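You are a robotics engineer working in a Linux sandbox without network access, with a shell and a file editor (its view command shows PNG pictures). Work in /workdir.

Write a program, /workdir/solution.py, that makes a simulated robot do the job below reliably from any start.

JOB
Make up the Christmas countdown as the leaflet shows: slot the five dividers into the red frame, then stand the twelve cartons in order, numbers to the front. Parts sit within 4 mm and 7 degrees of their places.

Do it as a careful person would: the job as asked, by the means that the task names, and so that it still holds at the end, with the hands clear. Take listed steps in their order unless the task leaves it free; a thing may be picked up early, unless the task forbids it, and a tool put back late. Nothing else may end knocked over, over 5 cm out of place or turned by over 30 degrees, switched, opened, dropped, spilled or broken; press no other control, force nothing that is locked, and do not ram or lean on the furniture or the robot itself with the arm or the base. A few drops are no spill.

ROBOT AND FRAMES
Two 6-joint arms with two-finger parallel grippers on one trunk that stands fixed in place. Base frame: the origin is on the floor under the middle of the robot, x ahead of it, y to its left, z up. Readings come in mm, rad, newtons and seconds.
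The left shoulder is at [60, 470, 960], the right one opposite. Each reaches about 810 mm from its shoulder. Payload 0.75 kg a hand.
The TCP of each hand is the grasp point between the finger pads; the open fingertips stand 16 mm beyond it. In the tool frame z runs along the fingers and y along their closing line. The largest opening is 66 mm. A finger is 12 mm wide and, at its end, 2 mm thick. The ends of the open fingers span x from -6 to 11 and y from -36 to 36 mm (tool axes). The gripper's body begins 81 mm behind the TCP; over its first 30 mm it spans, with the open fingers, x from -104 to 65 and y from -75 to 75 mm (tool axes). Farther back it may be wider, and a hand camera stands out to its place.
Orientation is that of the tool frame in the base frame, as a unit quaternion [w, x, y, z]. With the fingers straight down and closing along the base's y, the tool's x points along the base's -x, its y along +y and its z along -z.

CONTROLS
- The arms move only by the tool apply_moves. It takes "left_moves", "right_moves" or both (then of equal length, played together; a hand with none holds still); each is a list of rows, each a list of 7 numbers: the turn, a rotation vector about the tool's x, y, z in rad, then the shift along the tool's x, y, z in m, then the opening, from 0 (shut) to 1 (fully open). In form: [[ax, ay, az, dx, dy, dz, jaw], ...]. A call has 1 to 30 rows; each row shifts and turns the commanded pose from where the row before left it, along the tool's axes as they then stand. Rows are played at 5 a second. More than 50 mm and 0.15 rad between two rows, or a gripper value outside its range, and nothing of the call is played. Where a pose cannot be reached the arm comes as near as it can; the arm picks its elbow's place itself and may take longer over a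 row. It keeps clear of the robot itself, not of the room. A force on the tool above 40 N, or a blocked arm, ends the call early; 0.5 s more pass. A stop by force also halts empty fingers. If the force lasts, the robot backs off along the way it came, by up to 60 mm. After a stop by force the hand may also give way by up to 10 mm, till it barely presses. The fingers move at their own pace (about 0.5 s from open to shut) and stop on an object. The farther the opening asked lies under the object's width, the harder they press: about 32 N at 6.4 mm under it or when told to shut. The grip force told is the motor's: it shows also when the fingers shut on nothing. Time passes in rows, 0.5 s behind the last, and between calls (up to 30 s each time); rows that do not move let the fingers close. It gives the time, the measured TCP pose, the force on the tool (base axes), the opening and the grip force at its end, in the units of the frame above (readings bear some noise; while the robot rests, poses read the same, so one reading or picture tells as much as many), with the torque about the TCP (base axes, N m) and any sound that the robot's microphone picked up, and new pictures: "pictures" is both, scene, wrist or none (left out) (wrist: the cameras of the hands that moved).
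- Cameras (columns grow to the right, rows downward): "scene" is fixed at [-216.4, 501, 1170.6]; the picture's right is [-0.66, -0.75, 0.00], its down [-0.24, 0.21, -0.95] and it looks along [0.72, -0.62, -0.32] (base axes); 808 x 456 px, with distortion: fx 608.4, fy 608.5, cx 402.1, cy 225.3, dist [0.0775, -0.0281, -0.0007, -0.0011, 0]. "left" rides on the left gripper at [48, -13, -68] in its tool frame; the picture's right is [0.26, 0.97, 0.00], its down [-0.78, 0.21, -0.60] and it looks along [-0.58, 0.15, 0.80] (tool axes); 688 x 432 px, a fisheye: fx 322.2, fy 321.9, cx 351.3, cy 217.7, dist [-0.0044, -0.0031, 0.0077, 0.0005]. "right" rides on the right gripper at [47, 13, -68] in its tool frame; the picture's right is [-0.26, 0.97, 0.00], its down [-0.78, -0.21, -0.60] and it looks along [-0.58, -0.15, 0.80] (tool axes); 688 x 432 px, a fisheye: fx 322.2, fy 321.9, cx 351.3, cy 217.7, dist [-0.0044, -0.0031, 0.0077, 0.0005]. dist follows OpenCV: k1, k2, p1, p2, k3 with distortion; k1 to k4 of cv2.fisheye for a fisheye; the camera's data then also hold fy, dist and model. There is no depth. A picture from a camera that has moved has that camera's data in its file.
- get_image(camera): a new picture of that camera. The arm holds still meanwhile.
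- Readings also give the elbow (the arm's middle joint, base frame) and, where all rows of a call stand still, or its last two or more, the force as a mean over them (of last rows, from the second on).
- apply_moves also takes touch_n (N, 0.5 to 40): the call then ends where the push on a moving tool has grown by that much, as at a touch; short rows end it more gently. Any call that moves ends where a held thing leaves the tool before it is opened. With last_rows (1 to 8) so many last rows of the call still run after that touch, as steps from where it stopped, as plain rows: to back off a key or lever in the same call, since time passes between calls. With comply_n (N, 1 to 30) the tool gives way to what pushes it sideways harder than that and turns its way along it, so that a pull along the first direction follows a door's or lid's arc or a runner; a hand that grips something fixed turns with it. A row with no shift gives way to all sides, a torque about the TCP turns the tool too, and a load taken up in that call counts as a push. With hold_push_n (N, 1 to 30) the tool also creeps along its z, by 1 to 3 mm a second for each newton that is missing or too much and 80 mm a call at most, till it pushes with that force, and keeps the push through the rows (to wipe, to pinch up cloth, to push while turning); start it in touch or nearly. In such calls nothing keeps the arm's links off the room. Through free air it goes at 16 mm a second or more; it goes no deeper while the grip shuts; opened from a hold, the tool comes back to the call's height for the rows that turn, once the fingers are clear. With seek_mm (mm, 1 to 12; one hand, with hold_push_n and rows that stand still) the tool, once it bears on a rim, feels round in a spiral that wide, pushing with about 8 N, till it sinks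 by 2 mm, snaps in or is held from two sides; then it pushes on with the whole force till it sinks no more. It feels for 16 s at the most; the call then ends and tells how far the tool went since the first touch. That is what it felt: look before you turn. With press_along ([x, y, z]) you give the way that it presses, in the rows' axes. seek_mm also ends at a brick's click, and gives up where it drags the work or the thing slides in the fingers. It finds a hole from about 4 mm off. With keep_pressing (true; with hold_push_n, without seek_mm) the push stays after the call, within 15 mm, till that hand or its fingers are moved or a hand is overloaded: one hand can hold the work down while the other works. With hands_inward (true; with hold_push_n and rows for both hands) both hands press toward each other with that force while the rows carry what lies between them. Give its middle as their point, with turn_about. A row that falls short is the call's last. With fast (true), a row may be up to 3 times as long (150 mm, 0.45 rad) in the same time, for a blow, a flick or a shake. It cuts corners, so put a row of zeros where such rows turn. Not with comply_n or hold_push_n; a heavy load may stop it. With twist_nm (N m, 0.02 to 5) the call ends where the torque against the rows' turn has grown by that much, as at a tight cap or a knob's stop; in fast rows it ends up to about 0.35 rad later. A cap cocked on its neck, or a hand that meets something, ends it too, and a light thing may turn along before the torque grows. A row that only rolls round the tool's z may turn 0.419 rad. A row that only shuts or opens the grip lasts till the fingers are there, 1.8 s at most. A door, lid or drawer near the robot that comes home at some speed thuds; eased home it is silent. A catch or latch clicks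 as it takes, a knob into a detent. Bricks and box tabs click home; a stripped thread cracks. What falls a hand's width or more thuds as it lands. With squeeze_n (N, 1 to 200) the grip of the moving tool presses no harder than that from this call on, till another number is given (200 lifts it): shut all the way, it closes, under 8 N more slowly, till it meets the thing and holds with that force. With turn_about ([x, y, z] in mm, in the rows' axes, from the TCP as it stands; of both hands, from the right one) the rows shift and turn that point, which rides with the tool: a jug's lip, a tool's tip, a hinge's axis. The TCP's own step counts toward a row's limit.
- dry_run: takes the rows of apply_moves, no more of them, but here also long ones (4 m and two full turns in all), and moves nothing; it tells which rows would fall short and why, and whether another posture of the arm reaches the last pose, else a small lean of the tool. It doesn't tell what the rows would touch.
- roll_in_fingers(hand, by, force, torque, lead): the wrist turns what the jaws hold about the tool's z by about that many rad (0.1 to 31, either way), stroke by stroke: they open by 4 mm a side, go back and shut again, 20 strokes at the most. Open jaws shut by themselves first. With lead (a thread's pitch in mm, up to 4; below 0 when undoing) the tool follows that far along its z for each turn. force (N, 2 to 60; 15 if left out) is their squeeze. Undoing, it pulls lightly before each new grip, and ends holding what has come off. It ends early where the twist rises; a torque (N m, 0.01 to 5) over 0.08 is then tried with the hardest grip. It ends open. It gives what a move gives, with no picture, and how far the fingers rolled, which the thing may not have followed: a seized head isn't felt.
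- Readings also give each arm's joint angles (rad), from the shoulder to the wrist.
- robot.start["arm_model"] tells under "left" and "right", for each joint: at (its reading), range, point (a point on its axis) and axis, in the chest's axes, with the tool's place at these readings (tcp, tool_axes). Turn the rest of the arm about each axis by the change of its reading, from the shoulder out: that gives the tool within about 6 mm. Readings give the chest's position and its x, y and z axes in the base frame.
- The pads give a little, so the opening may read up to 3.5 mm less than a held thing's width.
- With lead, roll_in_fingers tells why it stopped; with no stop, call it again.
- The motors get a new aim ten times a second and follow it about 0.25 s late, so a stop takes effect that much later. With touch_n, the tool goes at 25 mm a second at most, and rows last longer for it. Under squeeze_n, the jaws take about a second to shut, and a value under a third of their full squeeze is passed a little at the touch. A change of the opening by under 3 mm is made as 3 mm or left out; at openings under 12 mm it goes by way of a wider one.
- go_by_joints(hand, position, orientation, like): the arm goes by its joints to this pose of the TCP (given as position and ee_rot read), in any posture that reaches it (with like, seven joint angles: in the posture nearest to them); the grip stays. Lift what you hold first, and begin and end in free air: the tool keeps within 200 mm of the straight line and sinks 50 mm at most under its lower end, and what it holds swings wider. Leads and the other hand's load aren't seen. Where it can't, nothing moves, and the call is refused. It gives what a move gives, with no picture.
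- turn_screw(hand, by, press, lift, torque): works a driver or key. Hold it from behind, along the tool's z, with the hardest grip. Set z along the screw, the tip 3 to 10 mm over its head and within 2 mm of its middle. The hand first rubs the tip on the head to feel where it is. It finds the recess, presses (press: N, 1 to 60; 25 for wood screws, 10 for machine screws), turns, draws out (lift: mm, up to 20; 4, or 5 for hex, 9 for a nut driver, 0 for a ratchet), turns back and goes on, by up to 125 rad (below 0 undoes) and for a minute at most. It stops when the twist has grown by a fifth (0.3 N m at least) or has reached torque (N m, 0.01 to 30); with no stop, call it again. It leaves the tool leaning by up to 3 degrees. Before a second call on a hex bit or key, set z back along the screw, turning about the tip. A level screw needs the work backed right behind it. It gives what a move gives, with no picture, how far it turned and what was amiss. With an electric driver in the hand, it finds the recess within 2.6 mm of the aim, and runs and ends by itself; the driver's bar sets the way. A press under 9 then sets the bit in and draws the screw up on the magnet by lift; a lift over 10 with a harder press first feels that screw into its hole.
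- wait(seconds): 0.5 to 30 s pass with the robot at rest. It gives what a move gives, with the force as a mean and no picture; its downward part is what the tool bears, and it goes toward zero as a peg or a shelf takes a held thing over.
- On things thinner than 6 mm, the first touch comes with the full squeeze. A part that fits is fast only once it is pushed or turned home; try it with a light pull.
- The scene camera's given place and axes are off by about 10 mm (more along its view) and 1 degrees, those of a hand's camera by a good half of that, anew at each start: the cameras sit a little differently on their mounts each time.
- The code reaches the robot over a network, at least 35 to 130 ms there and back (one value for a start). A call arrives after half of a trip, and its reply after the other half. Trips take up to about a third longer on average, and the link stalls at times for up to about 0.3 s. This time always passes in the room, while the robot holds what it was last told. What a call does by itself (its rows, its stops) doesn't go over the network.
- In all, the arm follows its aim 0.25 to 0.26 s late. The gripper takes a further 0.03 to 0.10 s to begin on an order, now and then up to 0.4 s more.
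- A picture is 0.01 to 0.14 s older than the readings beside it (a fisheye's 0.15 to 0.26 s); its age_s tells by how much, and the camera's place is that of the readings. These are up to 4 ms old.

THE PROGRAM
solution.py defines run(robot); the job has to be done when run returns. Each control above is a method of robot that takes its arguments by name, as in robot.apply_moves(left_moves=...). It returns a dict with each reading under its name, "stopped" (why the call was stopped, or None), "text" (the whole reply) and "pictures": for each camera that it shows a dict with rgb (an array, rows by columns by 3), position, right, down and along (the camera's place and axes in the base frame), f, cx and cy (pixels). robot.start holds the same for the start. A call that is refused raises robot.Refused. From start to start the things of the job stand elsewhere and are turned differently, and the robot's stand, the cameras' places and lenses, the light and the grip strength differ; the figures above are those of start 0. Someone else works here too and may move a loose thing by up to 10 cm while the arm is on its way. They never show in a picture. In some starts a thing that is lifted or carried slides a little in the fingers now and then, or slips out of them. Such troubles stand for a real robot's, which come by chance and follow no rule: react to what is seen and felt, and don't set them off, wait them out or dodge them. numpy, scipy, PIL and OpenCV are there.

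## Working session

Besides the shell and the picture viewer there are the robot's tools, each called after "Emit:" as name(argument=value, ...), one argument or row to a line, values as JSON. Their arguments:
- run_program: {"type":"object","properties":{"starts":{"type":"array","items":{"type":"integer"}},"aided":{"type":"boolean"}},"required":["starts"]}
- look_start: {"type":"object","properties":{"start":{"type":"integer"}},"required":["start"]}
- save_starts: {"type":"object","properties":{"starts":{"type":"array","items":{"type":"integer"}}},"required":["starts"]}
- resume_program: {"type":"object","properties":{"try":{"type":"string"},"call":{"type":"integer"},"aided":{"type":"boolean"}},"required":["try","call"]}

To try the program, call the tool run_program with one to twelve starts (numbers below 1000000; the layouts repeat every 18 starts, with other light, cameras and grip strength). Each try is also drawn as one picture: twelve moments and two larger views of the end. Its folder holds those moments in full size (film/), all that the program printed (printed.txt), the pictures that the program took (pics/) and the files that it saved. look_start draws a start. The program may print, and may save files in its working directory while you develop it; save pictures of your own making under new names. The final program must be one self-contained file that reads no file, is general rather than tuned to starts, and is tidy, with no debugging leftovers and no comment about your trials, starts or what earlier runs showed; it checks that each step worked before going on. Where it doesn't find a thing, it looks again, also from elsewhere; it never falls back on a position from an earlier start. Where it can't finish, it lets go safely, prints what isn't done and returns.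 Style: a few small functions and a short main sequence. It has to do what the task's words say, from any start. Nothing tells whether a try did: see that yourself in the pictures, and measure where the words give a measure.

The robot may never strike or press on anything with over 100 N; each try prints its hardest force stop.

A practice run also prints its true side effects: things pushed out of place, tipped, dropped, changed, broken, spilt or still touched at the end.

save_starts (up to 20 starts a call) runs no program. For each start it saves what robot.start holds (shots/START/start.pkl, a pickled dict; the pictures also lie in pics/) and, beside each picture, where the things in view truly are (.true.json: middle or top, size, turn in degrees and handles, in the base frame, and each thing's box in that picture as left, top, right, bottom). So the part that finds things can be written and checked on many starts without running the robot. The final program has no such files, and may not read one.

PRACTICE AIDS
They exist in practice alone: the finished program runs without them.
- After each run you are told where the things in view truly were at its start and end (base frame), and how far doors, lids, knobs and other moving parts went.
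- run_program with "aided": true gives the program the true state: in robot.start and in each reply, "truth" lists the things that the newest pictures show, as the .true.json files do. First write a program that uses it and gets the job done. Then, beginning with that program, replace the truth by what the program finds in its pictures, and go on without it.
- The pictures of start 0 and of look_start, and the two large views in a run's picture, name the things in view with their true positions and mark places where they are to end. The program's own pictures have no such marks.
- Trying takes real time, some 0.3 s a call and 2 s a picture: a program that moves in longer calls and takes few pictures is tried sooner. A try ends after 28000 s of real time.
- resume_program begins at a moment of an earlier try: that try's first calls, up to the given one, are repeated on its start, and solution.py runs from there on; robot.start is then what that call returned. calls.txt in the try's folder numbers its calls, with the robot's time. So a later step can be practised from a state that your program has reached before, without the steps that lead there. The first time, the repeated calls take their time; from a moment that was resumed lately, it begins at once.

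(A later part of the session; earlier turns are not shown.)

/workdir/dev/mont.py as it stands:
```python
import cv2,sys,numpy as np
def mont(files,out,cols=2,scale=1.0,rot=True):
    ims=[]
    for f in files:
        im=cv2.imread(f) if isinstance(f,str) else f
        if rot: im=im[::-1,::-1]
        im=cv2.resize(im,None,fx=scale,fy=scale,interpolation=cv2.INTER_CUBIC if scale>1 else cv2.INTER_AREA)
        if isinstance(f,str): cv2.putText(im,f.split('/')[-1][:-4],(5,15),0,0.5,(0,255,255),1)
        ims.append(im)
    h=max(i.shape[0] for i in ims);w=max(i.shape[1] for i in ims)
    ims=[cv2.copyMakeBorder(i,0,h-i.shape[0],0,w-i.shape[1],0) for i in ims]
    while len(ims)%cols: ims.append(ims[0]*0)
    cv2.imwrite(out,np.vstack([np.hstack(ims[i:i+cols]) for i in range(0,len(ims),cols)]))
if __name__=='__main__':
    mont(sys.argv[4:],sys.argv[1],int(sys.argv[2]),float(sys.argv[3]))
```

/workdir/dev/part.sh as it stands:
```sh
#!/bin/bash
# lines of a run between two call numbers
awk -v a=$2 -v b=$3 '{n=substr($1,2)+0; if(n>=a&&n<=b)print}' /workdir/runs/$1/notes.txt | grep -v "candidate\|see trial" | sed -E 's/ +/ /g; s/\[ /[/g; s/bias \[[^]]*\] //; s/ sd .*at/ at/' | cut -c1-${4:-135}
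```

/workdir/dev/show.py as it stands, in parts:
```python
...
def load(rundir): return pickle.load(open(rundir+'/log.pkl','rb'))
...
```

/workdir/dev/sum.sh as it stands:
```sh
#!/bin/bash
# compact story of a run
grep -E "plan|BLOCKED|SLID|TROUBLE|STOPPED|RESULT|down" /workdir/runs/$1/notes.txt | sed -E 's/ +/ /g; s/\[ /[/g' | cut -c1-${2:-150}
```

Emit:
run_program(
  starts=[300,301,302,303,304,305,306,307,308,309,310,311],
)

```text
start 300: the program ran to its end; ended at 891 s after 564 calls; force stops 0; side effects: none; picture: runs/022_start300/film.png
truly, at the start (base frame, mm): long divider middle [333.0, 80.0, 759.0], turned -90.0 degrees; long divider middle [278.0, 80.0, 759.0], turned -90.0 degrees; short divider middle [343.0, 305.0, 759.0], turned -90.0 degrees; short divider middle [283.0, 305.0, 759.0], turned -90.0 degrees; short divider middle [323.0, -145.0, 759.0], turned -90.0 degrees; red favor carton middle [523.0, -220.0, 775.0], turned -85.0 degrees; cream favor carton middle [438.0, 230.0, 775.0], turned -98.0 degrees; green favor carton middle [438.0, -145.0, 775.0], turned -78.0 degrees; pink favor carton middle [523.0, 305.0, 775.0], turned -94.0 degrees; teal favor carton middle [523.0, -70.0, 775.0], turned -81.0 degrees; gold favor carton middle [438.0, 380.0, 775.0], turned -104.0 degrees; white favor carton middle [523.0, 230.0, 775.0], turned -85.0 degrees; blue favor carton middle [438.0, -220.0, 775.0], turned -98.0 degrees; orange favor carton middle [423.0, 311.0, 775.0], turned 68.0 degrees; purple favor carton middle [438.0, -70.0, 775.0], turned -94.0 degrees; brown favor carton middle [523.0, 380.0, 775.0], turned -81.0 degrees
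truly, at the end (base frame, mm): long divider middle [485.0, 80.0, 762.0], turned -90.0 degrees; long divider middle [443.0, 79.0, 762.0], turned -90.0 degrees; short divider middle [464.0, 122.0, 762.0], turned 0.0 degrees; short divider middle [464.0, 80.0, 762.0], turned -180.0 degrees; short divider middle [465.0, 38.0, 762.0], turned 0.0 degrees; red favor carton middle [504.0, 141.0, 778.0], turned 90.0 degrees; cream favor carton middle [507.0, 99.0, 778.0], turned -90.0 degrees; green favor carton middle [505.0, 60.0, 778.0], turned -90.0 degrees; pink favor carton middle [506.0, 16.0, 778.0], turned -89.0 degrees; teal favor carton middle [463.0, 143.0, 778.0], turned -89.0 degrees; gold favor carton middle [463.0, 102.0, 778.0], turned -90.0 degrees; white favor carton middle [464.0, 58.0, 778.0], turned -90.0 degrees; blue favor carton middle [464.0, 17.0, 778.0], turned 90.0 degrees; orange favor carton middle [422.0, 144.0, 778.0], turned 90.0 degrees; purple favor carton middle [422.0, 100.0, 778.0], turned -89.0 degrees; brown favor carton middle [421.0, 59.0, 778.0], turned -90.0 degrees
real 1274 cpu 43 calls 564 sim 890.6

start 301: the program ran to its end; ended at 900 s after 564 calls; force stops 0; side effects: none; picture: runs/022_start301/film.png
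truly, at the start (base frame, mm): long divider middle [333.0, -70.0, 759.0], turned -90.0 degrees; long divider middle [278.0, -70.0, 759.0], turned -90.0 degrees; short divider middle [343.0, 155.0, 759.0], turned -90.0 degrees; short divider middle [283.0, 155.0, 759.0], turned -90.0 degrees; short divider middle [323.0, -295.0, 759.0], turned -90.0 degrees; red favor carton middle [523.0, -370.0, 775.0], turned -85.0 degrees; cream favor carton middle [438.0, 80.0, 775.0], turned -98.0 degrees; green favor carton middle [438.0, -295.0, 775.0], turned -78.0 degrees; pink favor carton middle [523.0, 155.0, 775.0], turned -94.0 degrees; teal favor carton middle [523.0, -220.0, 775.0], turned -81.0 degrees; gold favor carton middle [422.0, 230.0, 775.0], turned -162.0 degrees; white favor carton middle [523.0, 80.0, 775.0], turned -85.0 degrees; blue favor carton middle [438.0, -370.0, 775.0], turned -98.0 degrees; orange favor carton middle [438.0, 155.0, 775.0], turned -78.0 degrees; purple favor carton middle [418.0, -205.0, 775.0], turned 50.0 degrees; brown favor carton middle [523.0, 230.0, 775.0], turned -81.0 degrees
truly, at the end (base frame, mm): long divider middle [485.0, -70.0, 762.0], turned -90.0 degrees; long divider middle [443.0, -70.0, 762.0], turned -90.0 degrees; short divider middle [464.0, -70.0, 762.0], turned -180.0 degrees; short divider middle [464.0, -28.0, 762.0], turned -180.0 degrees; short divider middle [464.0, -112.0, 762.0], turned 180.0 degrees; red favor carton middle [504.0, -7.0, 778.0], turned -90.0 degrees; cream favor carton middle [506.0, -49.0, 778.0], turned -90.0 degrees; green favor carton middle [505.0, -91.0, 778.0], turned -90.0 degrees; pink favor carton middle [506.0, -134.0, 778.0], turned -90.0 degrees; teal favor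 carton middle [463.0, -7.0, 778.0], turned -90.0 degrees; gold favor carton middle [462.0, -48.0, 778.0], turned -90.0 degrees; white favor carton middle [462.0, -91.0, 778.0], turned -90.0 degrees; blue favor carton middle [464.0, -133.0, 778.0], turned -90.0 degrees; orange favor carton middle [422.0, -7.0, 778.0], turned -90.0 degrees; purple favor carton middle [422.0, -49.0, 778.0], turned 90.0 degrees; brown favor carton middle [422.0, -90.0, 778.0], turned -90.0 degrees
real 1303 cpu 49 calls 564 sim 899.5

start 302: the program ran to its end; ended at 1020 s after 640 calls; force stops 0; side effects: none; picture: runs/022_start302/film.png
truly, at the start (base frame, mm): long divider middle [433.0, 30.0, 759.0], turned -90.0 degrees; long divider middle [378.0, 30.0, 759.0], turned -90.0 degrees; short divider middle [443.0, 255.0, 759.0], turned -90.0 degrees; short divider middle [383.0, 255.0, 759.0], turned -90.0 degrees; short divider middle [423.0, -195.0, 759.0], turned -90.0 degrees; red favor carton middle [623.0, -270.0, 775.0], turned -85.0 degrees; cream favor carton middle [538.0, 180.0, 775.0], turned -98.0 degrees; green favor carton middle [538.0, -195.0, 775.0], turned -78.0 degrees; pink favor carton middle [623.0, 255.0, 775.0], turned -94.0 degrees; teal favor carton middle [623.0, -120.0, 775.0], turned -81.0 degrees; gold favor carton middle [538.0, 330.0, 775.0], turned -104.0 degrees; white favor carton middle [623.0, 180.0, 775.0], turned -85.0 degrees; blue favor carton middle [538.0, -270.0, 775.0], turned -98.0 degrees; orange favor carton middle [546.0, 241.0, 775.0], turned -121.0 degrees; purple favor carton middle [538.0, -120.0, 775.0], turned -94.0 degrees; brown favor carton middle [623.0, 330.0, 775.0], turned -81.0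 degrees
truly, at the end (base frame, mm): long divider middle [585.0, 31.0, 762.0], turned -89.0 degrees; long divider middle [543.0, 31.0, 762.0], turned -89.0 degrees; short divider middle [564.0, 31.0, 762.0], turned 0.0 degrees; short divider middle [564.0, 73.0, 762.0], turned 1.0 degrees; short divider middle [564.0, -11.0, 762.0], turned 0.0 degrees; red favor carton middle [604.0, 95.0, 778.0], turned -90.0 degrees; cream favor carton middle [604.0, 54.0, 778.0], turned -90.0 degrees; green favor carton middle [605.0, 11.0, 778.0], turned -90.0 degrees; pink favor carton middle [606.0, -30.0, 778.0], turned -89.0 degrees; teal favor carton middle [563.0, 94.0, 778.0], turned -93.0 degrees; gold favor carton middle [563.0, 53.0, 778.0], turned -90.0 degrees; white favor carton middle [563.0, 10.0, 778.0], turned -89.0 degrees; blue favor carton middle [563.0, -32.0, 778.0], turned -89.0 degrees; orange favor carton middle [522.0, 93.0, 778.0], turned -89.0 degrees; purple favor carton middle [521.0, 51.0, 778.0], turned -90.0 degrees; brown favor carton middle [521.0, 10.0, 778.0], turned -90.0 degrees
real 1444 cpu 48 calls 640 sim 1020.4

start 303: the program ran to its end; ended at 1076 s after 644 calls; force stops 0; side effects: none; picture: runs/022_start303/film.png
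truly, at the start (base frame, mm): long divider middle [383.0, -70.0, 759.0], turned -90.0 degrees; long divider middle [328.0, -70.0, 759.0], turned -90.0 degrees; short divider middle [393.0, 155.0, 759.0], turned -90.0 degrees; short divider middle [333.0, 155.0, 759.0], turned -90.0 degrees; short divider middle [373.0, -295.0, 759.0], turned -90.0 degrees; red favor carton middle [573.0, -370.0, 775.0], turned -85.0 degrees; cream favor carton middle [488.0, 80.0, 775.0], turned -98.0 degrees; green favor carton middle [488.0, -295.0, 775.0], turned -78.0 degrees; pink favor carton middle [573.0, 155.0, 775.0], turned -94.0 degrees; teal favor carton middle [573.0, -220.0, 775.0], turned -81.0 degrees; gold favor carton middle [488.0, 230.0, 775.0], turned -104.0 degrees; white favor carton middle [583.0, 97.0, 775.0], turned -42.0 degrees; blue favor carton middle [488.0, -370.0, 775.0], turned -98.0 degrees; orange favor carton middle [488.0, 155.0, 775.0], turned -78.0 degrees; purple favor carton middle [488.0, -220.0, 775.0], turned -94.0 degrees; brown favor carton middle [581.0, 242.0, 775.0], turned -49.0 degrees
truly, at the end (base frame, mm): long divider middle [534.0, -69.0, 762.0], turned -89.0 degrees; long divider middle [492.0, -70.0, 762.0], turned 91.0 degrees; short divider middle [512.0, -27.0, 762.0], turned -179.0 degrees; short divider middle [513.0, -69.0, 762.0], turned -179.0 degrees; short divider middle [514.0, -112.0, 762.0], turned 1.0 degrees; red favor carton middle [553.0, -7.0, 778.0], turned -89.0 degrees; cream favor carton middle [554.0, -49.0, 778.0], turned -89.0 degrees; green favor carton middle [554.0, -91.0, 778.0], turned 91.0 degrees; pink favor carton middle [555.0, -132.0, 778.0], turned -89.0 degrees; teal favor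 carton middle [511.0, -6.0, 778.0], turned -88.0 degrees; gold favor carton middle [513.0, -48.0, 778.0], turned -88.0 degrees; white favor carton middle [512.0, -91.0, 778.0], turned -89.0 degrees; blue favor carton middle [513.0, -133.0, 778.0], turned 92.0 degrees; orange favor carton middle [472.0, -9.0, 778.0], turned -89.0 degrees; purple favor carton middle [472.0, -49.0, 778.0], turned 91.0 degrees; brown favor carton middle [471.0, -90.0, 778.0], turned -90.0 degrees
Starting over: carton 4 (pink) is not where it was
real 1512 cpu 51 calls 644 sim 1076.0

start 304: the program ran to its end; ended at 1080 s after 659 calls; force stops 1, the hardest at 40 N; side effects: none; picture: runs/022_start304/film.png
truly, at the start (base frame, mm): long divider middle [383.0, 30.0, 759.0], turned -90.0 degrees; long divider middle [328.0, 30.0, 759.0], turned -90.0 degrees; short divider middle [393.0, 255.0, 759.0], turned -90.0 degrees; short divider middle [333.0, 255.0, 759.0], turned -90.0 degrees; short divider middle [373.0, -195.0, 759.0], turned -90.0 degrees; red favor carton middle [573.0, -270.0, 775.0], turned -85.0 degrees; cream favor carton middle [488.0, 180.0, 775.0], turned -98.0 degrees; green favor carton middle [488.0, -195.0, 775.0], turned -78.0 degrees; pink favor carton middle [573.0, 255.0, 775.0], turned -94.0 degrees; teal favor carton middle [573.0, -120.0, 775.0], turned -81.0 degrees; gold favor carton middle [504.0, 337.0, 775.0], turned 67.0 degrees; white favor carton middle [573.0, 180.0, 775.0], turned -85.0 degrees; blue favor carton middle [487.0, -283.0, 775.0], turned 175.0 degrees; orange favor carton middle [488.0, 255.0, 775.0], turned -78.0 degrees; purple favor carton middle [488.0, -120.0, 775.0], turned -94.0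 degrees; brown favor carton middle [573.0, 330.0, 775.0], turned -81.0 degrees
truly, at the end (base frame, mm): long divider middle [534.0, 30.0, 762.0], turned -89.0 degrees; long divider middle [492.0, 30.0, 762.0], turned -89.0 degrees; short divider middle [513.0, 30.0, 762.0], turned 1.0 degrees; short divider middle [513.0, 72.0, 762.0], turned 1.0 degrees; short divider middle [513.0, -12.0, 762.0], turned 1.0 degrees; red favor carton middle [553.0, 94.0, 778.0], turned -89.0 degrees; cream favor carton middle [554.0, 52.0, 778.0], turned -90.0 degrees; green favor carton middle [554.0, 8.0, 778.0], turned -89.0 degrees; pink favor carton middle [555.0, -32.0, 778.0], turned -89.0 degrees; teal favor carton middle [513.0, 92.0, 778.0], turned -90.0 degrees; gold favor carton middle [515.0, 50.0, 778.0], turned 91.0 degrees; white favor carton middle [513.0, 8.0, 778.0], turned -89.0 degrees; blue favor carton middle [513.0, -32.0, 778.0], turned 91.0 degrees; orange favor carton middle [471.0, 93.0, 778.0], turned -90.0 degrees; purple favor carton middle [472.0, 51.0, 778.0], turned -89.0 degrees; brown favor carton middle [472.0, 9.0, 778.0], turned -90.0 degrees
Starting over: carton 1 (red) is not where it was
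Starting over: stopped in row 2 (right hand): the force on the tool passed its limit at 40 N (the readings are from after the stop); the commanded pose is now the measured one
real 1539 cpu 59 calls 659 sim 1080.3

start 305: the program ran to its end; ended at 1087 s after 675 calls; force stops 0; side effects: none; picture: runs/022_start305/film.png
truly, at the start (base frame, mm): long divider middle [433.0, 30.0, 759.0], turned -90.0 degrees; long divider middle [378.0, 30.0, 759.0], turned -90.0 degrees; short divider middle [443.0, 255.0, 759.0], turned -90.0 degrees; short divider middle [383.0, 255.0, 759.0], turned -90.0 degrees; short divider middle [423.0, -195.0, 759.0], turned -90.0 degrees; red favor carton middle [623.0, -270.0, 775.0], turned -85.0 degrees; cream favor carton middle [518.0, 167.0, 775.0], turned -172.0 degrees; green favor carton middle [538.0, -195.0, 775.0], turned -78.0 degrees; pink favor carton middle [623.0, 255.0, 775.0], turned -94.0 degrees; teal favor carton middle [610.0, -113.0, 775.0], turned 64.0 degrees; gold favor carton middle [538.0, 330.0, 775.0], turned -104.0 degrees; white favor carton middle [623.0, 180.0, 775.0], turned -85.0 degrees; blue favor carton middle [538.0, -270.0, 775.0], turned -98.0 degrees; orange favor carton middle [538.0, 255.0, 775.0], turned -78.0 degrees; purple favor carton middle [538.0, -120.0, 775.0], turned -94.0 degrees; brown favor carton middle [623.0, 330.0, 775.0], turned -81.0 degrees
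truly, at the end (base frame, mm): long divider middle [583.0, 30.0, 762.0], turned -90.0 degrees; long divider middle [542.0, 30.0, 762.0], turned -90.0 degrees; short divider middle [562.0, 72.0, 762.0], turned 0.0 degrees; short divider middle [562.0, 31.0, 762.0], turned 0.0 degrees; short divider middle [562.0, -12.0, 762.0], turned 0.0 degrees; red favor carton middle [603.0, 94.0, 778.0], turned -90.0 degrees; cream favor carton middle [604.0, 51.0, 778.0], turned 91.0 degrees; green favor carton middle [606.0, 10.0, 778.0], turned -90.0 degrees; pink favor carton middle [603.0, -33.0, 778.0], turned -88.0 degrees; teal favor carton middle [561.0, 92.0, 778.0], turned 90.0 degrees; gold favor carton middle [561.0, 51.0, 778.0], turned -89.0 degrees; white favor carton middle [561.0, 8.0, 778.0], turned -90.0 degrees; blue favor carton middle [563.0, -34.0, 778.0], turned -90.0 degrees; orange favor carton middle [522.0, 92.0, 778.0], turned -90.0 degrees; purple favor carton middle [522.0, 52.0, 778.0], turned -90.0 degrees; brown favor carton middle [522.0, 8.0, 778.0], turned -90.0 degrees
real 1525 cpu 50 calls 675 sim 1087.2

start 306: the program ran to its end; ended at 1099 s after 664 calls; force stops 0; side effects: none; picture: runs/022_start306/film.png
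truly, at the start (base frame, mm): long divider middle [433.0, -20.0, 759.0], turned -90.0 degrees; long divider middle [378.0, -20.0, 759.0], turned -90.0 degrees; short divider middle [443.0, 205.0, 759.0], turned -90.0 degrees; short divider middle [383.0, 205.0, 759.0], turned -90.0 degrees; short divider middle [423.0, -245.0, 759.0], turned -90.0 degrees; red favor carton middle [634.0, -331.0, 775.0], turned 142.0 degrees; cream favor carton middle [549.0, 128.0, 775.0], turned -71.0 degrees; green favor carton middle [538.0, -245.0, 775.0], turned -78.0 degrees; pink favor carton middle [623.0, 205.0, 775.0], turned -94.0 degrees; teal favor carton middle [623.0, -170.0, 775.0], turned -81.0 degrees; gold favor carton middle [538.0, 280.0, 775.0], turned -104.0 degrees; white favor carton middle [623.0, 130.0, 775.0], turned -85.0 degrees; blue favor carton middle [538.0, -320.0, 775.0], turned -98.0 degrees; orange favor carton middle [538.0, 205.0, 775.0], turned -78.0 degrees; purple favor carton middle [538.0, -170.0, 775.0], turned -94.0 degrees; brown favor carton middle [641.0, 266.0, 775.0], turned 25.0 degrees
truly, at the end (base frame, mm): long divider middle [584.0, -21.0, 762.0], turned -90.0 degrees; long divider middle [542.0, -21.0, 762.0], turned -90.0 degrees; short divider middle [563.0, -21.0, 762.0], turned -1.0 degrees; short divider middle [563.0, 21.0, 762.0], turned -1.0 degrees; short divider middle [563.0, -63.0, 762.0], turned 0.0 degrees; red favor carton middle [605.0, 43.0, 778.0], turned -91.0 degrees; cream favor carton middle [604.0, 0.0, 778.0], turned -91.0 degrees; green favor carton middle [604.0, -43.0, 778.0], turned -90.0 degrees; pink favor carton middle [605.0, -84.0, 778.0], turned -89.0 degrees; teal favor carton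 middle [563.0, 42.0, 778.0], turned -91.0 degrees; gold favor carton middle [564.0, 0.0, 778.0], turned -92.0 degrees; white favor carton middle [564.0, -43.0, 778.0], turned -90.0 degrees; blue favor carton middle [562.0, -83.0, 778.0], turned 90.0 degrees; orange favor carton middle [520.0, 42.0, 778.0], turned -91.0 degrees; purple favor carton middle [520.0, 1.0, 778.0], turned -90.0 degrees; brown favor carton middle [520.0, -40.0, 778.0], turned -91.0 degrees
real 1528 cpu 49 calls 664 sim 1098.9

start 307: the program ran to its end; ended at 969 s after 586 calls; force stops 0; side effects: none; picture: runs/022_start307/film.png
truly, at the start (base frame, mm): long divider middle [383.0, -20.0, 759.0], turned -90.0 degrees; long divider middle [328.0, -20.0, 759.0], turned -90.0 degrees; short divider middle [393.0, 205.0, 759.0], turned -90.0 degrees; short divider middle [333.0, 205.0, 759.0], turned -90.0 degrees; short divider middle [373.0, -245.0, 759.0], turned -90.0 degrees; red favor carton middle [573.0, -320.0, 775.0], turned -85.0 degrees; cream favor carton middle [488.0, 130.0, 775.0], turned -98.0 degrees; green favor carton middle [488.0, -245.0, 775.0], turned -78.0 degrees; pink favor carton middle [573.0, 205.0, 775.0], turned -94.0 degrees; teal favor carton middle [573.0, -170.0, 775.0], turned -81.0 degrees; gold favor carton middle [504.0, 274.0, 775.0], turned 137.0 degrees; white favor carton middle [573.0, 130.0, 775.0], turned -85.0 degrees; blue favor carton middle [488.0, -320.0, 775.0], turned -98.0 degrees; orange favor carton middle [488.0, 205.0, 775.0], turned -78.0 degrees; purple favor carton middle [488.0, -170.0, 775.0], turned -94.0 degrees; brown favor carton middle [587.0, 265.0, 775.0], turned 86.0 degrees
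truly, at the end (base frame, mm): long divider middle [534.0, -20.0, 762.0], turned -90.0 degrees; long divider middle [492.0, -20.0, 762.0], turned -90.0 degrees; short divider middle [513.0, 22.0, 762.0], turned 0.0 degrees; short divider middle [513.0, -20.0, 762.0], turned 0.0 degrees; short divider middle [513.0, -62.0, 762.0], turned 0.0 degrees; red favor carton middle [555.0, 42.0, 778.0], turned -90.0 degrees; cream favor carton middle [554.0, 1.0, 778.0], turned -90.0 degrees; green favor carton middle [554.0, -41.0, 778.0], turned 90.0 degrees; pink favor carton middle [554.0, -82.0, 778.0], turned -90.0 degrees; teal favor carton middle [513.0, 44.0, 778.0], turned -90.0 degrees; gold favor carton middle [512.0, 1.0, 778.0], turned 90.0 degrees; white favor carton middle [514.0, -41.0, 778.0], turned -89.0 degrees; blue favor carton middle [512.0, -83.0, 778.0], turned 90.0 degrees; orange favor carton middle [472.0, 42.0, 778.0], turned -91.0 degrees; purple favor carton middle [472.0, 2.0, 778.0], turned -90.0 degrees; brown favor carton middle [470.0, -40.0, 778.0], turned 90.0 degrees
real 1367 cpu 42 calls 586 sim 968.6

start 308: the program ran to its end; ended at 1023 s after 596 calls; force stops 0; side effects: none; picture: runs/022_start308/film.png
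truly, at the start (base frame, mm): long divider middle [333.0, -70.0, 759.0], turned -90.0 degrees; long divider middle [278.0, -70.0, 759.0], turned -90.0 degrees; short divider middle [343.0, 155.0, 759.0], turned -90.0 degrees; short divider middle [283.0, 155.0, 759.0], turned -90.0 degrees; short divider middle [323.0, -295.0, 759.0], turned -90.0 degrees; red favor carton middle [523.0, -370.0, 775.0], turned -85.0 degrees; cream favor carton middle [438.0, 80.0, 775.0], turned -98.0 degrees; green favor carton middle [419.0, -310.0, 775.0], turned -34.0 degrees; pink favor carton middle [523.0, 155.0, 775.0], turned -94.0 degrees; teal favor carton middle [523.0, -220.0, 775.0], turned -81.0 degrees; gold favor carton middle [438.0, 230.0, 775.0], turned -104.0 degrees; white favor carton middle [523.0, 80.0, 775.0], turned -85.0 degrees; blue favor carton middle [438.0, -370.0, 775.0], turned -98.0 degrees; orange favor carton middle [438.0, 155.0, 775.0], turned -78.0 degrees; purple favor carton middle [438.0, -220.0, 775.0], turned -94.0 degrees; brown favor carton middle [523.0, 230.0, 775.0], turned -81.0 degrees
truly, at the end (base frame, mm): long divider middle [485.0, -71.0, 762.0], turned 90.0 degrees; long divider middle [443.0, -71.0, 762.0], turned 90.0 degrees; short divider middle [464.0, -71.0, 762.0], turned 180.0 degrees; short divider middle [464.0, -29.0, 762.0], turned 180.0 degrees; short divider middle [464.0, -112.0, 762.0], turned 0.0 degrees; red favor carton middle [505.0, -7.0, 778.0], turned 90.0 degrees; cream favor carton middle [505.0, -49.0, 778.0], turned -90.0 degrees; green favor carton middle [506.0, -91.0, 778.0], turned 90.0 degrees; pink favor carton middle [505.0, -133.0, 778.0], turned -90.0 degrees; teal favor carton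 middle [463.0, -6.0, 778.0], turned -91.0 degrees; gold favor carton middle [463.0, -49.0, 778.0], turned -90.0 degrees; white favor carton middle [463.0, -92.0, 778.0], turned -90.0 degrees; blue favor carton middle [462.0, -132.0, 778.0], turned 90.0 degrees; orange favor carton middle [421.0, -7.0, 778.0], turned -90.0 degrees; purple favor carton middle [421.0, -48.0, 778.0], turned 90.0 degrees; brown favor carton middle [421.0, -90.0, 778.0], turned -90.0 degrees
real 1476 cpu 46 calls 596 sim 1022.8

start 309: the program ran to its end; ended at 932 s after 571 calls; force stops 0; side effects: none; picture: runs/022_start309/film.png
truly, at the start (base frame, mm): long divider middle [333.0, 80.0, 759.0], turned -90.0 degrees; long divider middle [278.0, 80.0, 759.0], turned -90.0 degrees; short divider middle [343.0, 305.0, 759.0], turned -90.0 degrees; short divider middle [283.0, 305.0, 759.0], turned -90.0 degrees; short divider middle [323.0, -145.0, 759.0], turned -90.0 degrees; red favor carton middle [530.0, -211.0, 775.0], turned -134.0 degrees; cream favor carton middle [438.0, 230.0, 775.0], turned -98.0 degrees; green favor carton middle [428.0, -143.0, 775.0], turned 122.0 degrees; pink favor carton middle [523.0, 305.0, 775.0], turned -94.0 degrees; teal favor carton middle [523.0, -70.0, 775.0], turned -81.0 degrees; gold favor carton middle [438.0, 380.0, 775.0], turned -104.0 degrees; white favor carton middle [523.0, 230.0, 775.0], turned -85.0 degrees; blue favor carton middle [438.0, -220.0, 775.0], turned -98.0 degrees; orange favor carton middle [439.0, 291.0, 775.0], turned -131.0 degrees; purple favor carton middle [438.0, -70.0, 775.0], turned -94.0 degrees; brown favor carton middle [523.0, 380.0, 775.0], turned -81.0 degrees
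truly, at the end (base frame, mm): long divider middle [485.0, 80.0, 762.0], turned -90.0 degrees; long divider middle [442.0, 80.0, 762.0], turned -90.0 degrees; short divider middle [464.0, 80.0, 762.0], turned -180.0 degrees; short divider middle [464.0, 122.0, 762.0], turned -180.0 degrees; short divider middle [464.0, 38.0, 762.0], turned 0.0 degrees; red favor carton middle [504.0, 144.0, 778.0], turned -90.0 degrees; cream favor carton middle [504.0, 102.0, 778.0], turned -90.0 degrees; green favor carton middle [504.0, 60.0, 778.0], turned 90.0 degrees; pink favor carton middle [504.0, 19.0, 778.0], turned -90.0 degrees; teal favor carton middle [462.0, 143.0, 778.0], turned -90.0 degrees; gold favor carton middle [462.0, 102.0, 778.0], turned -90.0 degrees; white favor carton middle [462.0, 60.0, 778.0], turned -90.0 degrees; blue favor carton middle [462.0, 18.0, 778.0], turned 90.0 degrees; orange favor carton middle [421.0, 144.0, 778.0], turned -90.0 degrees; purple favor carton middle [421.0, 102.0, 778.0], turned -90.0 degrees; brown favor carton middle [421.0, 60.0, 778.0], turned -90.0 degrees
real 1362 cpu 48 calls 571 sim 932.0

start 310: the program ran to its end; ended at 1037 s after 653 calls; force stops 0; side effects: none; picture: runs/022_start310/film.png
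truly, at the start (base frame, mm): long divider middle [433.0, 80.0, 759.0], turned -90.0 degrees; long divider middle [378.0, 80.0, 759.0], turned -90.0 degrees; short divider middle [443.0, 305.0, 759.0], turned -90.0 degrees; short divider middle [383.0, 305.0, 759.0], turned -90.0 degrees; short divider middle [423.0, -145.0, 759.0], turned -90.0 degrees; red favor carton middle [623.0, -220.0, 775.0], turned -85.0 degrees; cream favor carton middle [538.0, 230.0, 775.0], turned -98.0 degrees; green favor carton middle [538.0, -145.0, 775.0], turned -78.0 degrees; pink favor carton middle [623.0, 305.0, 775.0], turned -94.0 degrees; teal favor carton middle [610.0, -65.0, 775.0], turned 112.0 degrees; gold favor carton middle [548.0, 374.0, 775.0], turned 0.0 degrees; white favor carton middle [623.0, 230.0, 775.0], turned -85.0 degrees; blue favor carton middle [538.0, -220.0, 775.0], turned -98.0 degrees; orange favor carton middle [538.0, 305.0, 775.0], turned -78.0 degrees; purple favor carton middle [538.0, -70.0, 775.0], turned -94.0 degrees; brown favor carton middle [623.0, 380.0, 775.0], turned -81.0 degrees
truly, at the end (base frame, mm): long divider middle [584.0, 80.0, 762.0], turned -90.0 degrees; long divider middle [543.0, 80.0, 762.0], turned -90.0 degrees; short divider middle [563.0, 80.0, 762.0], turned 0.0 degrees; short divider middle [564.0, 122.0, 762.0], turned 0.0 degrees; short divider middle [563.0, 38.0, 762.0], turned 0.0 degrees; red favor carton middle [604.0, 141.0, 778.0], turned -90.0 degrees; cream favor carton middle [605.0, 99.0, 778.0], turned -90.0 degrees; green favor carton middle [604.0, 58.0, 778.0], turned -91.0 degrees; pink favor carton middle [604.0, 16.0, 778.0], turned -90.0 degrees; teal favor carton middle [563.0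, 141.0, 778.0], turned 90.0 degrees; gold favor carton middle [562.0, 100.0, 778.0], turned -90.0 degrees; white favor carton middle [563.0, 58.0, 778.0], turned -90.0 degrees; blue favor carton middle [562.0, 18.0, 778.0], turned -90.0 degrees; orange favor carton middle [520.0, 142.0, 778.0], turned -90.0 degrees; purple favor carton middle [520.0, 101.0, 778.0], turned -90.0 degrees; brown favor carton middle [521.0, 58.0, 778.0], turned -91.0 degrees
real 1505 cpu 61 calls 653 sim 1036.7

start 311: the program ran to its end; ended at 1035 s after 580 calls; force stops 0; side effects: none; picture: runs/022_start311/film.png
truly, at the start (base frame, mm): long divider middle [333.0, -70.0, 759.0], turned -90.0 degrees; long divider middle [278.0, -70.0, 759.0], turned -90.0 degrees; short divider middle [343.0, 155.0, 759.0], turned -90.0 degrees; short divider middle [283.0, 155.0, 759.0], turned -90.0 degrees; short divider middle [323.0, -295.0, 759.0], turned -90.0 degrees; red favor carton middle [534.0, -366.0, 775.0], turned -89.0 degrees; cream favor carton middle [438.0, 80.0, 775.0], turned -98.0 degrees; green favor carton middle [454.0, -283.0, 775.0], turned -108.0 degrees; pink favor carton middle [523.0, 155.0, 775.0], turned -94.0 degrees; teal favor carton middle [523.0, -220.0, 775.0], turned -81.0 degrees; gold favor carton middle [456.0, 241.0, 775.0], turned 83.0 degrees; white favor carton middle [523.0, 80.0, 775.0], turned -85.0 degrees; blue favor carton middle [438.0, -370.0, 775.0], turned -98.0 degrees; orange favor carton middle [438.0, 155.0, 775.0], turned -78.0 degrees; purple favor carton middle [438.0, -220.0, 775.0], turned -94.0 degrees; brown favor carton middle [523.0, 230.0, 775.0], turned -81.0 degrees
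truly, at the end (base frame, mm): long divider middle [484.0, -71.0, 762.0], turned 90.0 degrees; long divider middle [442.0, -71.0, 762.0], turned 90.0 degrees; short divider middle [463.0, -28.0, 762.0], turned 180.0 degrees; short divider middle [463.0, -71.0, 762.0], turned 180.0 degrees; short divider middle [463.0, -113.0, 762.0], turned 0.0 degrees; red favor carton middle [506.0, -7.0, 778.0], turned 89.0 degrees; cream favor carton middle [504.0, -49.0, 778.0], turned -90.0 degrees; green favor carton middle [504.0, -90.0, 778.0], turned 90.0 degrees; pink favor carton middle [506.0, -133.0, 778.0], turned -90.0 degrees; teal favor carton middle [462.0, -8.0, 778.0], turned -90.0 degrees; gold favor carton middle [463.0, -51.0, 778.0], turned 90.0 degrees; white favor carton middle [464.0, -92.0, 778.0], turned -90.0 degrees; blue favor carton middle [463.0, -133.0, 778.0], turned 90.0 degrees; orange favor carton middle [423.0, -8.0, 778.0], turned -90.0 degrees; purple favor carton middle [420.0, -49.0, 778.0], turned 90.0 degrees; brown favor carton middle [420.0, -92.0, 778.0], turned -91.0 degrees
real 1422 cpu 46 calls 580 sim 1035.3
```

```bash
cd /workdir/dev; for r in ../runs/022_*; do n=$(basename $r); echo "$n: $(grep -cE 'BLOCKED' $r/notes.txt) blocked, $(grep -c SLID $r/notes.txt) slid, $(grep -c TROUBLE $r/notes.txt) trouble; $(grep 'RESULT carton 12' $r/notes.txt | tail -1 | sed -E 's/ +/ /g' | cut -d' ' -f7-20 | cut -c1-60)"; done; grep -n -E "TROUBLE|STOPPED" ../runs/022_start304/notes.txt | cut -c1-200; python t65.py 022
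```

```text
022_start300: 0 blocked, 0 slid, 0 trouble; True 0.6 0.6 [-1. 1.2 0.8] [ 0.2 -0. -0.2] frame [ 0.2 1.1
022_start301: 0 blocked, 1 slid, 0 trouble; True 0.51 0.51 [-1.2 0.7 0.8] [ 0.6 0. -0.1] frame [ 0.1 0.8
022_start302: 0 blocked, 2 slid, 0 trouble; True 0.51 0.5 [-0.2 0.5 1. ] [ 0.3 -0.3 0.1] frame [0.5 0.9
022_start303: 1 blocked, 3 slid, 1 trouble; True 0.61 0.6 [-0.2 0.7 1. ] [-0.1 0.2 -0.4] frame [ 1.2 -0.
022_start304: 2 blocked, 2 slid, 2 trouble; True 0.57 0.57 [-0.7 0.2 0.6] [-0.3 -0. -0.1] frame [ 0.5 0.
022_start305: 1 blocked, 0 slid, 0 trouble; True 0.5 0.49 [1.4 0.3 1.3] [ 0. 0.3 -0.2] frame [ 0.1 -1.1
022_start306: 0 blocked, 5 slid, 0 trouble; True 0.55 0.54 [-0.5 -0.3 0.8] [0.1 0.1 0.2] frame [-0.3 -0.
022_start307: 0 blocked, 1 slid, 0 trouble; True 0.56 0.56 [-1.1 0.2 0.6] [ 0.5 0.1 -0.1] frame [ 0.1 -0
022_start308: 0 blocked, 4 slid, 0 trouble; True 0.57 0.57 [-0.8 0.2 1.2] [-0.6 0.5 -0.1] frame [ 0. 0.8
022_start309: 0 blocked, 0 slid, 0 trouble; True 0.56 0.3 [-0.9 0.8 0.9] [ 0.3 0. -0.5] frame [-0.1 0.5 
022_start310: 2 blocked, 6 slid, 0 trouble; True 0.5 0.51 [-0.1 -0.3 1.1] [0.1 0.1 0.1] frame [-0.3 0.1 
022_start311: 0 blocked, 1 slid, 0 trouble; True 0.57 0.56 [-1.4 -0.1 0.9] [-0.1 0.2 -0.2] frame [-0.2 0
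273:[243 413] TROUBLE carton 1 (red) is not where it was
501:[437 726] STOPPED stopped in row 2 (right hand): the force on the tool passed its limit at 40 N (the readings are from after the stop); the commanded pose is now the measured one ["right joints al
502:[437 726] TROUBLE stopped in row 2 (right hand): the force on the tool passed its limit at 40 N (the readings are from after the stop); the commanded pose is now the measured one
fingers 24 0.67:22_310 0.70:22_306 0.70:22_310 0.72:22_308 0.73:22_304 0.74:22_301
pick divider 60 0.33:22_309/69 0.36:22_309/135 0.36:22_310/85 0.37:22_310/206 0.38:22_309/191 0.40:22_302/205
in hand 684 0.27:22_309/126 0.29:22_309/217 0.30:22_301/139 0.30:22_301/168 0.30:22_304/94 0.31:22_301/136
put divider 60 0.32:22_309/99 0.33:22_309/223 0.33:22_310/233 0.35:22_310/176 0.36:22_301/98 0.36:22_302/230
pick carton 161 0.39:22_304/389 0.43:22_302/379 0.44:22_302/551 0.44:22_310/541 0.45:22_302/306 0.45:22_307/357
put carton 161 0.36:22_302/577 0.38:22_302/328 0.38:22_304/358 0.38:22_305/360 0.39:22_302/405 0.40:22_301/450
review 144 0.31:22_310/carton 3 0.36:22_310/carton 1 0.37:22_303/carton 3 0.38:22_306/carton 3 0.38:22_310/carton 2 0.38:22_310/carton 5
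gone carton 2 0.17:22_303/352 0.08:22_304/243
```

```bash
cd /workdir/dev; ./part.sh 022_start304 412 452 150; sed -n 501p ../runs/022_start304/notes.txt | cut -c190-700
```

```text
[414 697] in hand 0.63 [-0.2 0.1 -0.4 -0.1 -0.3 0.1] 0.59 [-0.4 0.1 -0.6 -0.1 -0.2 0.2] shift 0.2
[414 697] frame right 1 0 [0. 0. 0.] [0. 0. 0.] at [0.75 -0.15 0.51]
[414 697] frame right 9 0 [0. 0. 0.] [0. 0. 0.] at [0.75 -0.15 0.51]
[416 700] ease 40.0 [0.5 -1. -0.9 0.1] fz 3.2 elbow 0.62
[417 701] in hand 0.63 [-0.1 0.2 -0.4 -0. -0.2 0.1] 0.58 [0.7 0. 0.4 0.1 -0.5 -0.1] shift 0.9
[417 701] frame right 1 0.47 [0.03 -0. -0. ] [-0.05 -0.32 -0.26] at [0.75 -0.15 0.51]
[418 702] ease 36.0 [-0.3 -1.4 -4.4 0.1] fz 3.8 elbow 0.62
[419 703] ease 33.5 [-0. -0.7 -2.9 0.1] fz 3.4 elbow 0.61
[420 705] ease 26.8 [-1.2 -0.4 -0. 0.2] fz 4.8 elbow 0.61
[421 706] ease 23.8 [1.6 2.8 8.6 -0.3] fz 6.2 elbow 0.61
[422 707] ease 25.1 [2.2 0.9 2.1 -0.4] fz 3.3 elbow 0.61
[423 708] ease 23.1 [-1.3 -0. 1.6 0.1] fz 7.8 elbow 0.62
[424 709] ease 20.9 [0.7 2.6 10.6 0.4] fz 9.9 elbow 0.62
[425 710] in hand 0.56 [-0. 0.2 -0.4 -0. -0. 0.2] 0.54 [2. -0.9 1.6 0.1 -0.3 -0.1] shift 2.8
[425 710] frame right 1 0.66 [0.03 0.11 0.01] [0.32 0.32 -0.8 ] at [0.75 -0.13 0.61]
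[425 710] BLOCKED dip 0.0 end 6.0 foot 23.7 [-1.29 -1.15 20.71] [-0.49 1.07 0.61]
[428 714] in hand 0.60 [-0.1 0.1 -0.4 -0.1 -0.2 0.2] 0.54 [1.9 -1.2 1.7 -0. -0.5 -0.2] shift 2.9
[428 714] frame right 1 0 [0. 0. 0.] [-0. -0. 0.] at [0.64 0.2 1.11]
[428 714] frame right 9 0 [0. 0. 0.] [-0. -0. 0.] at [0.64 0.2 1.11]
[430 717] ease 40.0 [-0.9 -1.3 -1.7 0.2] fz 4.5 elbow 0.60
[431 718] in hand 0.65 [-0. 0.3 -0.4 -0. -0.1 0.1] 0.61 [0.3 0.2 -0.1 0. -0.3 0. ] shift 0.4
[431 718] frame right 1 0.42 [-0.02 -0.09 -0.03] [-1.07 0.23 0.19] at [0.64 0.2 1.11]
[432 719] ease 36.0 [-0.1 -0.5 -2.5 -0. ] fz 4.0 elbow 0.60
[433 720] ease 33.5 [-0.2 -0.5 -2.3 -0. ] fz 4.2 elbow 0.60
[434 722] ease 27.1 [3.1 2.6 11. -0. ] fz 7.5 elbow 0.59
[435 723] ease 30.1 [1.2 1.4 1.9 -0.1] fz 6.3 elbow 0.59
[436 724] ease 27.5 [-0.3 2.4 6.2 0.1] fz 7.7 elbow 0.60
[437 726] STOPPED stopped in row 2 (right hand): the force on the tool passed its limit at 40 N (the readings are from after the stop); the commanded 
[437 726] TROUBLE stopped in row 2 (right hand): the force on the tool passed its limit at 40 N (the readings are from after the stop); the commanded 
[441 732] in hand 0.63 [-0.2 0.1 -0.4 -0.1 -0. 0.3] 0.63 [-0.8 0.1 -0.6 -0. 0.3 0.5] shift 0.5
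[441 732] frame right 1 0.6 [-0. 0.05 -0.01] [0.73 0.46 1.13] at [0.68 -0.21 1.1 ]
[443 736] in hand 0.57 [-0.2 -0.1 -0.4 -0.1 -0.3 0.1] 0.62 [0.7 -0.4 0.5 0. -0.5 -0.1] shift 1.2
[443 736] SLID
[443 736] frame right 1 0 [0. 0. 0.] [0. 0. 0.] at [0.64 -0.64 0.11]
[443 736] frame right 9 0 [0. 0. 0.] [0. 0. 0.] at [0.64 -0.64 0.11]
[445 739] ease 40.0 [0.5 -1.1 0.6 0. ] fz 3.3 elbow 0.70
[446 740] in hand 0.60 [-0.2 0.2 -0.4 -0. 0.1 0.1] 0.57 [1.3 -0.4 1.2 0.1 -0. -0.2] shift 2.2
[446 740] frame right 1 0 [0. 0. 0.] [-0. -0. 0.] at [0.64 -0.64 0.11]
[446 740] frame right 9 0 [0. 0. 0.] [-0. -0. 0.] at [0.64 -0.64 0.11]
[447 741] ease 36.0 [0.3 -1.2 0.2 -0.4] fz 3.7 elbow 0.71
[448 742] ease 33.5 [-0.3 -1.1 -2.5 -0.1] fz 3.4 elbow 0.68
[449 743] ease 32.5 [-1. 1.3 -2.7 -0.1] fz 0.3 elbow 0.69
[450 744] ease 32.0 [-1.1 1.2 -2.5 -0.1] fz 1.0 elbow 0.70
[451 745] ease 31.5 [-1.2 1.1 -2.2 -0.1] fz 1.8 elbow 0.70
[452 747] ease 26.1 [-0.7 1.4 4.8 0.2] fz 6.8 elbow 0.70
ints allow a turn about the tool's z of: [4.363, -1.745]", 'stopped in row 2 (right hand): the force on the tool passed its limit at 40 N (the readings are from after the stop); the commanded pose is now the measured one']
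```

```bash
cd /workdir/dev; ./sum.sh 022_start304 140 | awk '{n=substr($1,2)+0; if(n>380&&n<490)print}'; python show.py 22_304 2 1.0 414 417 425 431; python - <<'E'
import pickle,numpy as np
L=pickle.load(open('/workdir/runs/022_start304/log.pkl','rb'))['log']
for i in list(range(418,425))+list(range(432,438)): r=L[i][2]; print(i,r['right_wrist_force'],r['right_position'],np.round(r['right_joint angles'],3))
E
```

```text
[382 646] down dip 0.1 end 6.1 foot 7.4 [-0.86 2.09 4.36] [-0.65 -0.63 -0.04]
[386 651] RESULT carton 4 (pink) True 0.52 0.54 [-1.5 0.5 0.6] [-1.3 -0.2 0.5] frame [0.6 -0.2 -0.8]
[386 651] plan carton 5 (teal) right lean 54 along 0 cost 10 (3 + 7) direct 10 to [0. 63. 3.] twist 180
[411 693] BLOCKED dip 0.0 end 6.0 foot 11.9 [-1.8 0.09 8.93] [-0.72 1.04 -0.2 ]
[425 710] BLOCKED dip 0.0 end 6.0 foot 23.7 [-1.29 -1.15 20.71] [-0.49 1.07 0.61]
[437 726] STOPPED stopped in row 2 (right hand): the force on the tool passed its limit at 40 N (the readings are from after the stop); the 
[437 726] TROUBLE stopped in row 2 (right hand): the force on the tool passed its limit at 40 N (the readings are from after the stop); the 
[443 736] SLID
[456 751] down dip 0.0 end 6.0 foot 4.0 [0.23 2. 0.97] [0.89 0.43 1.16]
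[460 756] RESULT carton 5 (teal) True 0.49 0.5 [1.4 -0.6 0.2] [0.6 0.2 -0. ] frame [0.7 -0.8 0.7]
[460 756] plan carton 6 (gold) left lean 25 along 0 cost 0 (0 + 0) direct 0 to [0. 21. 3.] twist 0
[484 797] down dip 0.0 end 6.0 foot 7.7 [1.72 0.33 4.75] [-0.18 -0.7 0.14]
[488 802] RESULT carton 6 (gold) True 0.57 0.55 [1.4 -0.1 1.5] [-0.8 0. 0.2] frame [0.6 -0.5 0.3]
[488 802] plan carton 7 (white) left lean 35 along 0 cost 2 (1 + 1) direct 2 to [0. -21. 3.] twist 0
418 [-16.9, -14.1, 3.8] [516.1, 81.4, 849.5] [ 0.712  1.161  0.     0.618  0.939  0.836 -1.295]
419 [-15.8, -13.4, 3.4] [516.4, 81.9, 848.5] [ 0.712  1.166  0.     0.613  0.941  0.836 -1.293]
420 [-18.2, -15.2, 4.8] [515.6, 82.2, 842.4] [ 0.712  1.18   0.     0.607  0.948  0.833 -1.3  ]
421 [-2.3, -3.0, 6.2] [518.5, 83.8, 844.9] [ 0.712  1.182  0.     0.602  0.956  0.819 -1.312]
422 [-0.5, -0.8, 3.3] [518.2, 83.0, 841.0] [ 0.712  1.182  0.     0.609  0.955  0.815 -1.312]
423 [-22.0, -17.8, 7.8] [516.1, 81.8, 836.5] [ 0.712  1.182  0.     0.621  0.958  0.817 -1.323]
424 [-7.2, -7.0, 9.9] [517.4, 83.5, 841.0] [ 0.712  1.183  0.     0.611  0.967  0.817 -1.339]
432 [-14.4, -12.4, 4.0] [515.4, 84.4, 851.2] [ 0.716  1.171  0.     0.592  0.927  0.843 -1.272]
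433 [-13.5, -11.9, 4.2] [515.4, 84.3, 848.8] [ 0.716  1.176  0.     0.59   0.929  0.841 -1.274]
434 [-11.8, -10.3, 7.5] [517.5, 86.4, 853.7] [ 0.716  1.176  0.     0.581  0.939  0.833 -1.292]
435 [-9.1, -8.8, 6.3] [516.4, 85.5, 849.6] [ 0.716  1.178  0.     0.588  0.939  0.833 -1.286]
436 [-3.7, -4.3, 7.7] [515.2, 86.2, 849.7] [ 0.716  1.18   0.     0.59   0.949  0.834 -1.295]
437 [8.3, 6.2, -0.7] [516.1, 86.8, 857.3] [ 0.716  1.176  0.     0.571  0.935  0.848 -1.272]
```

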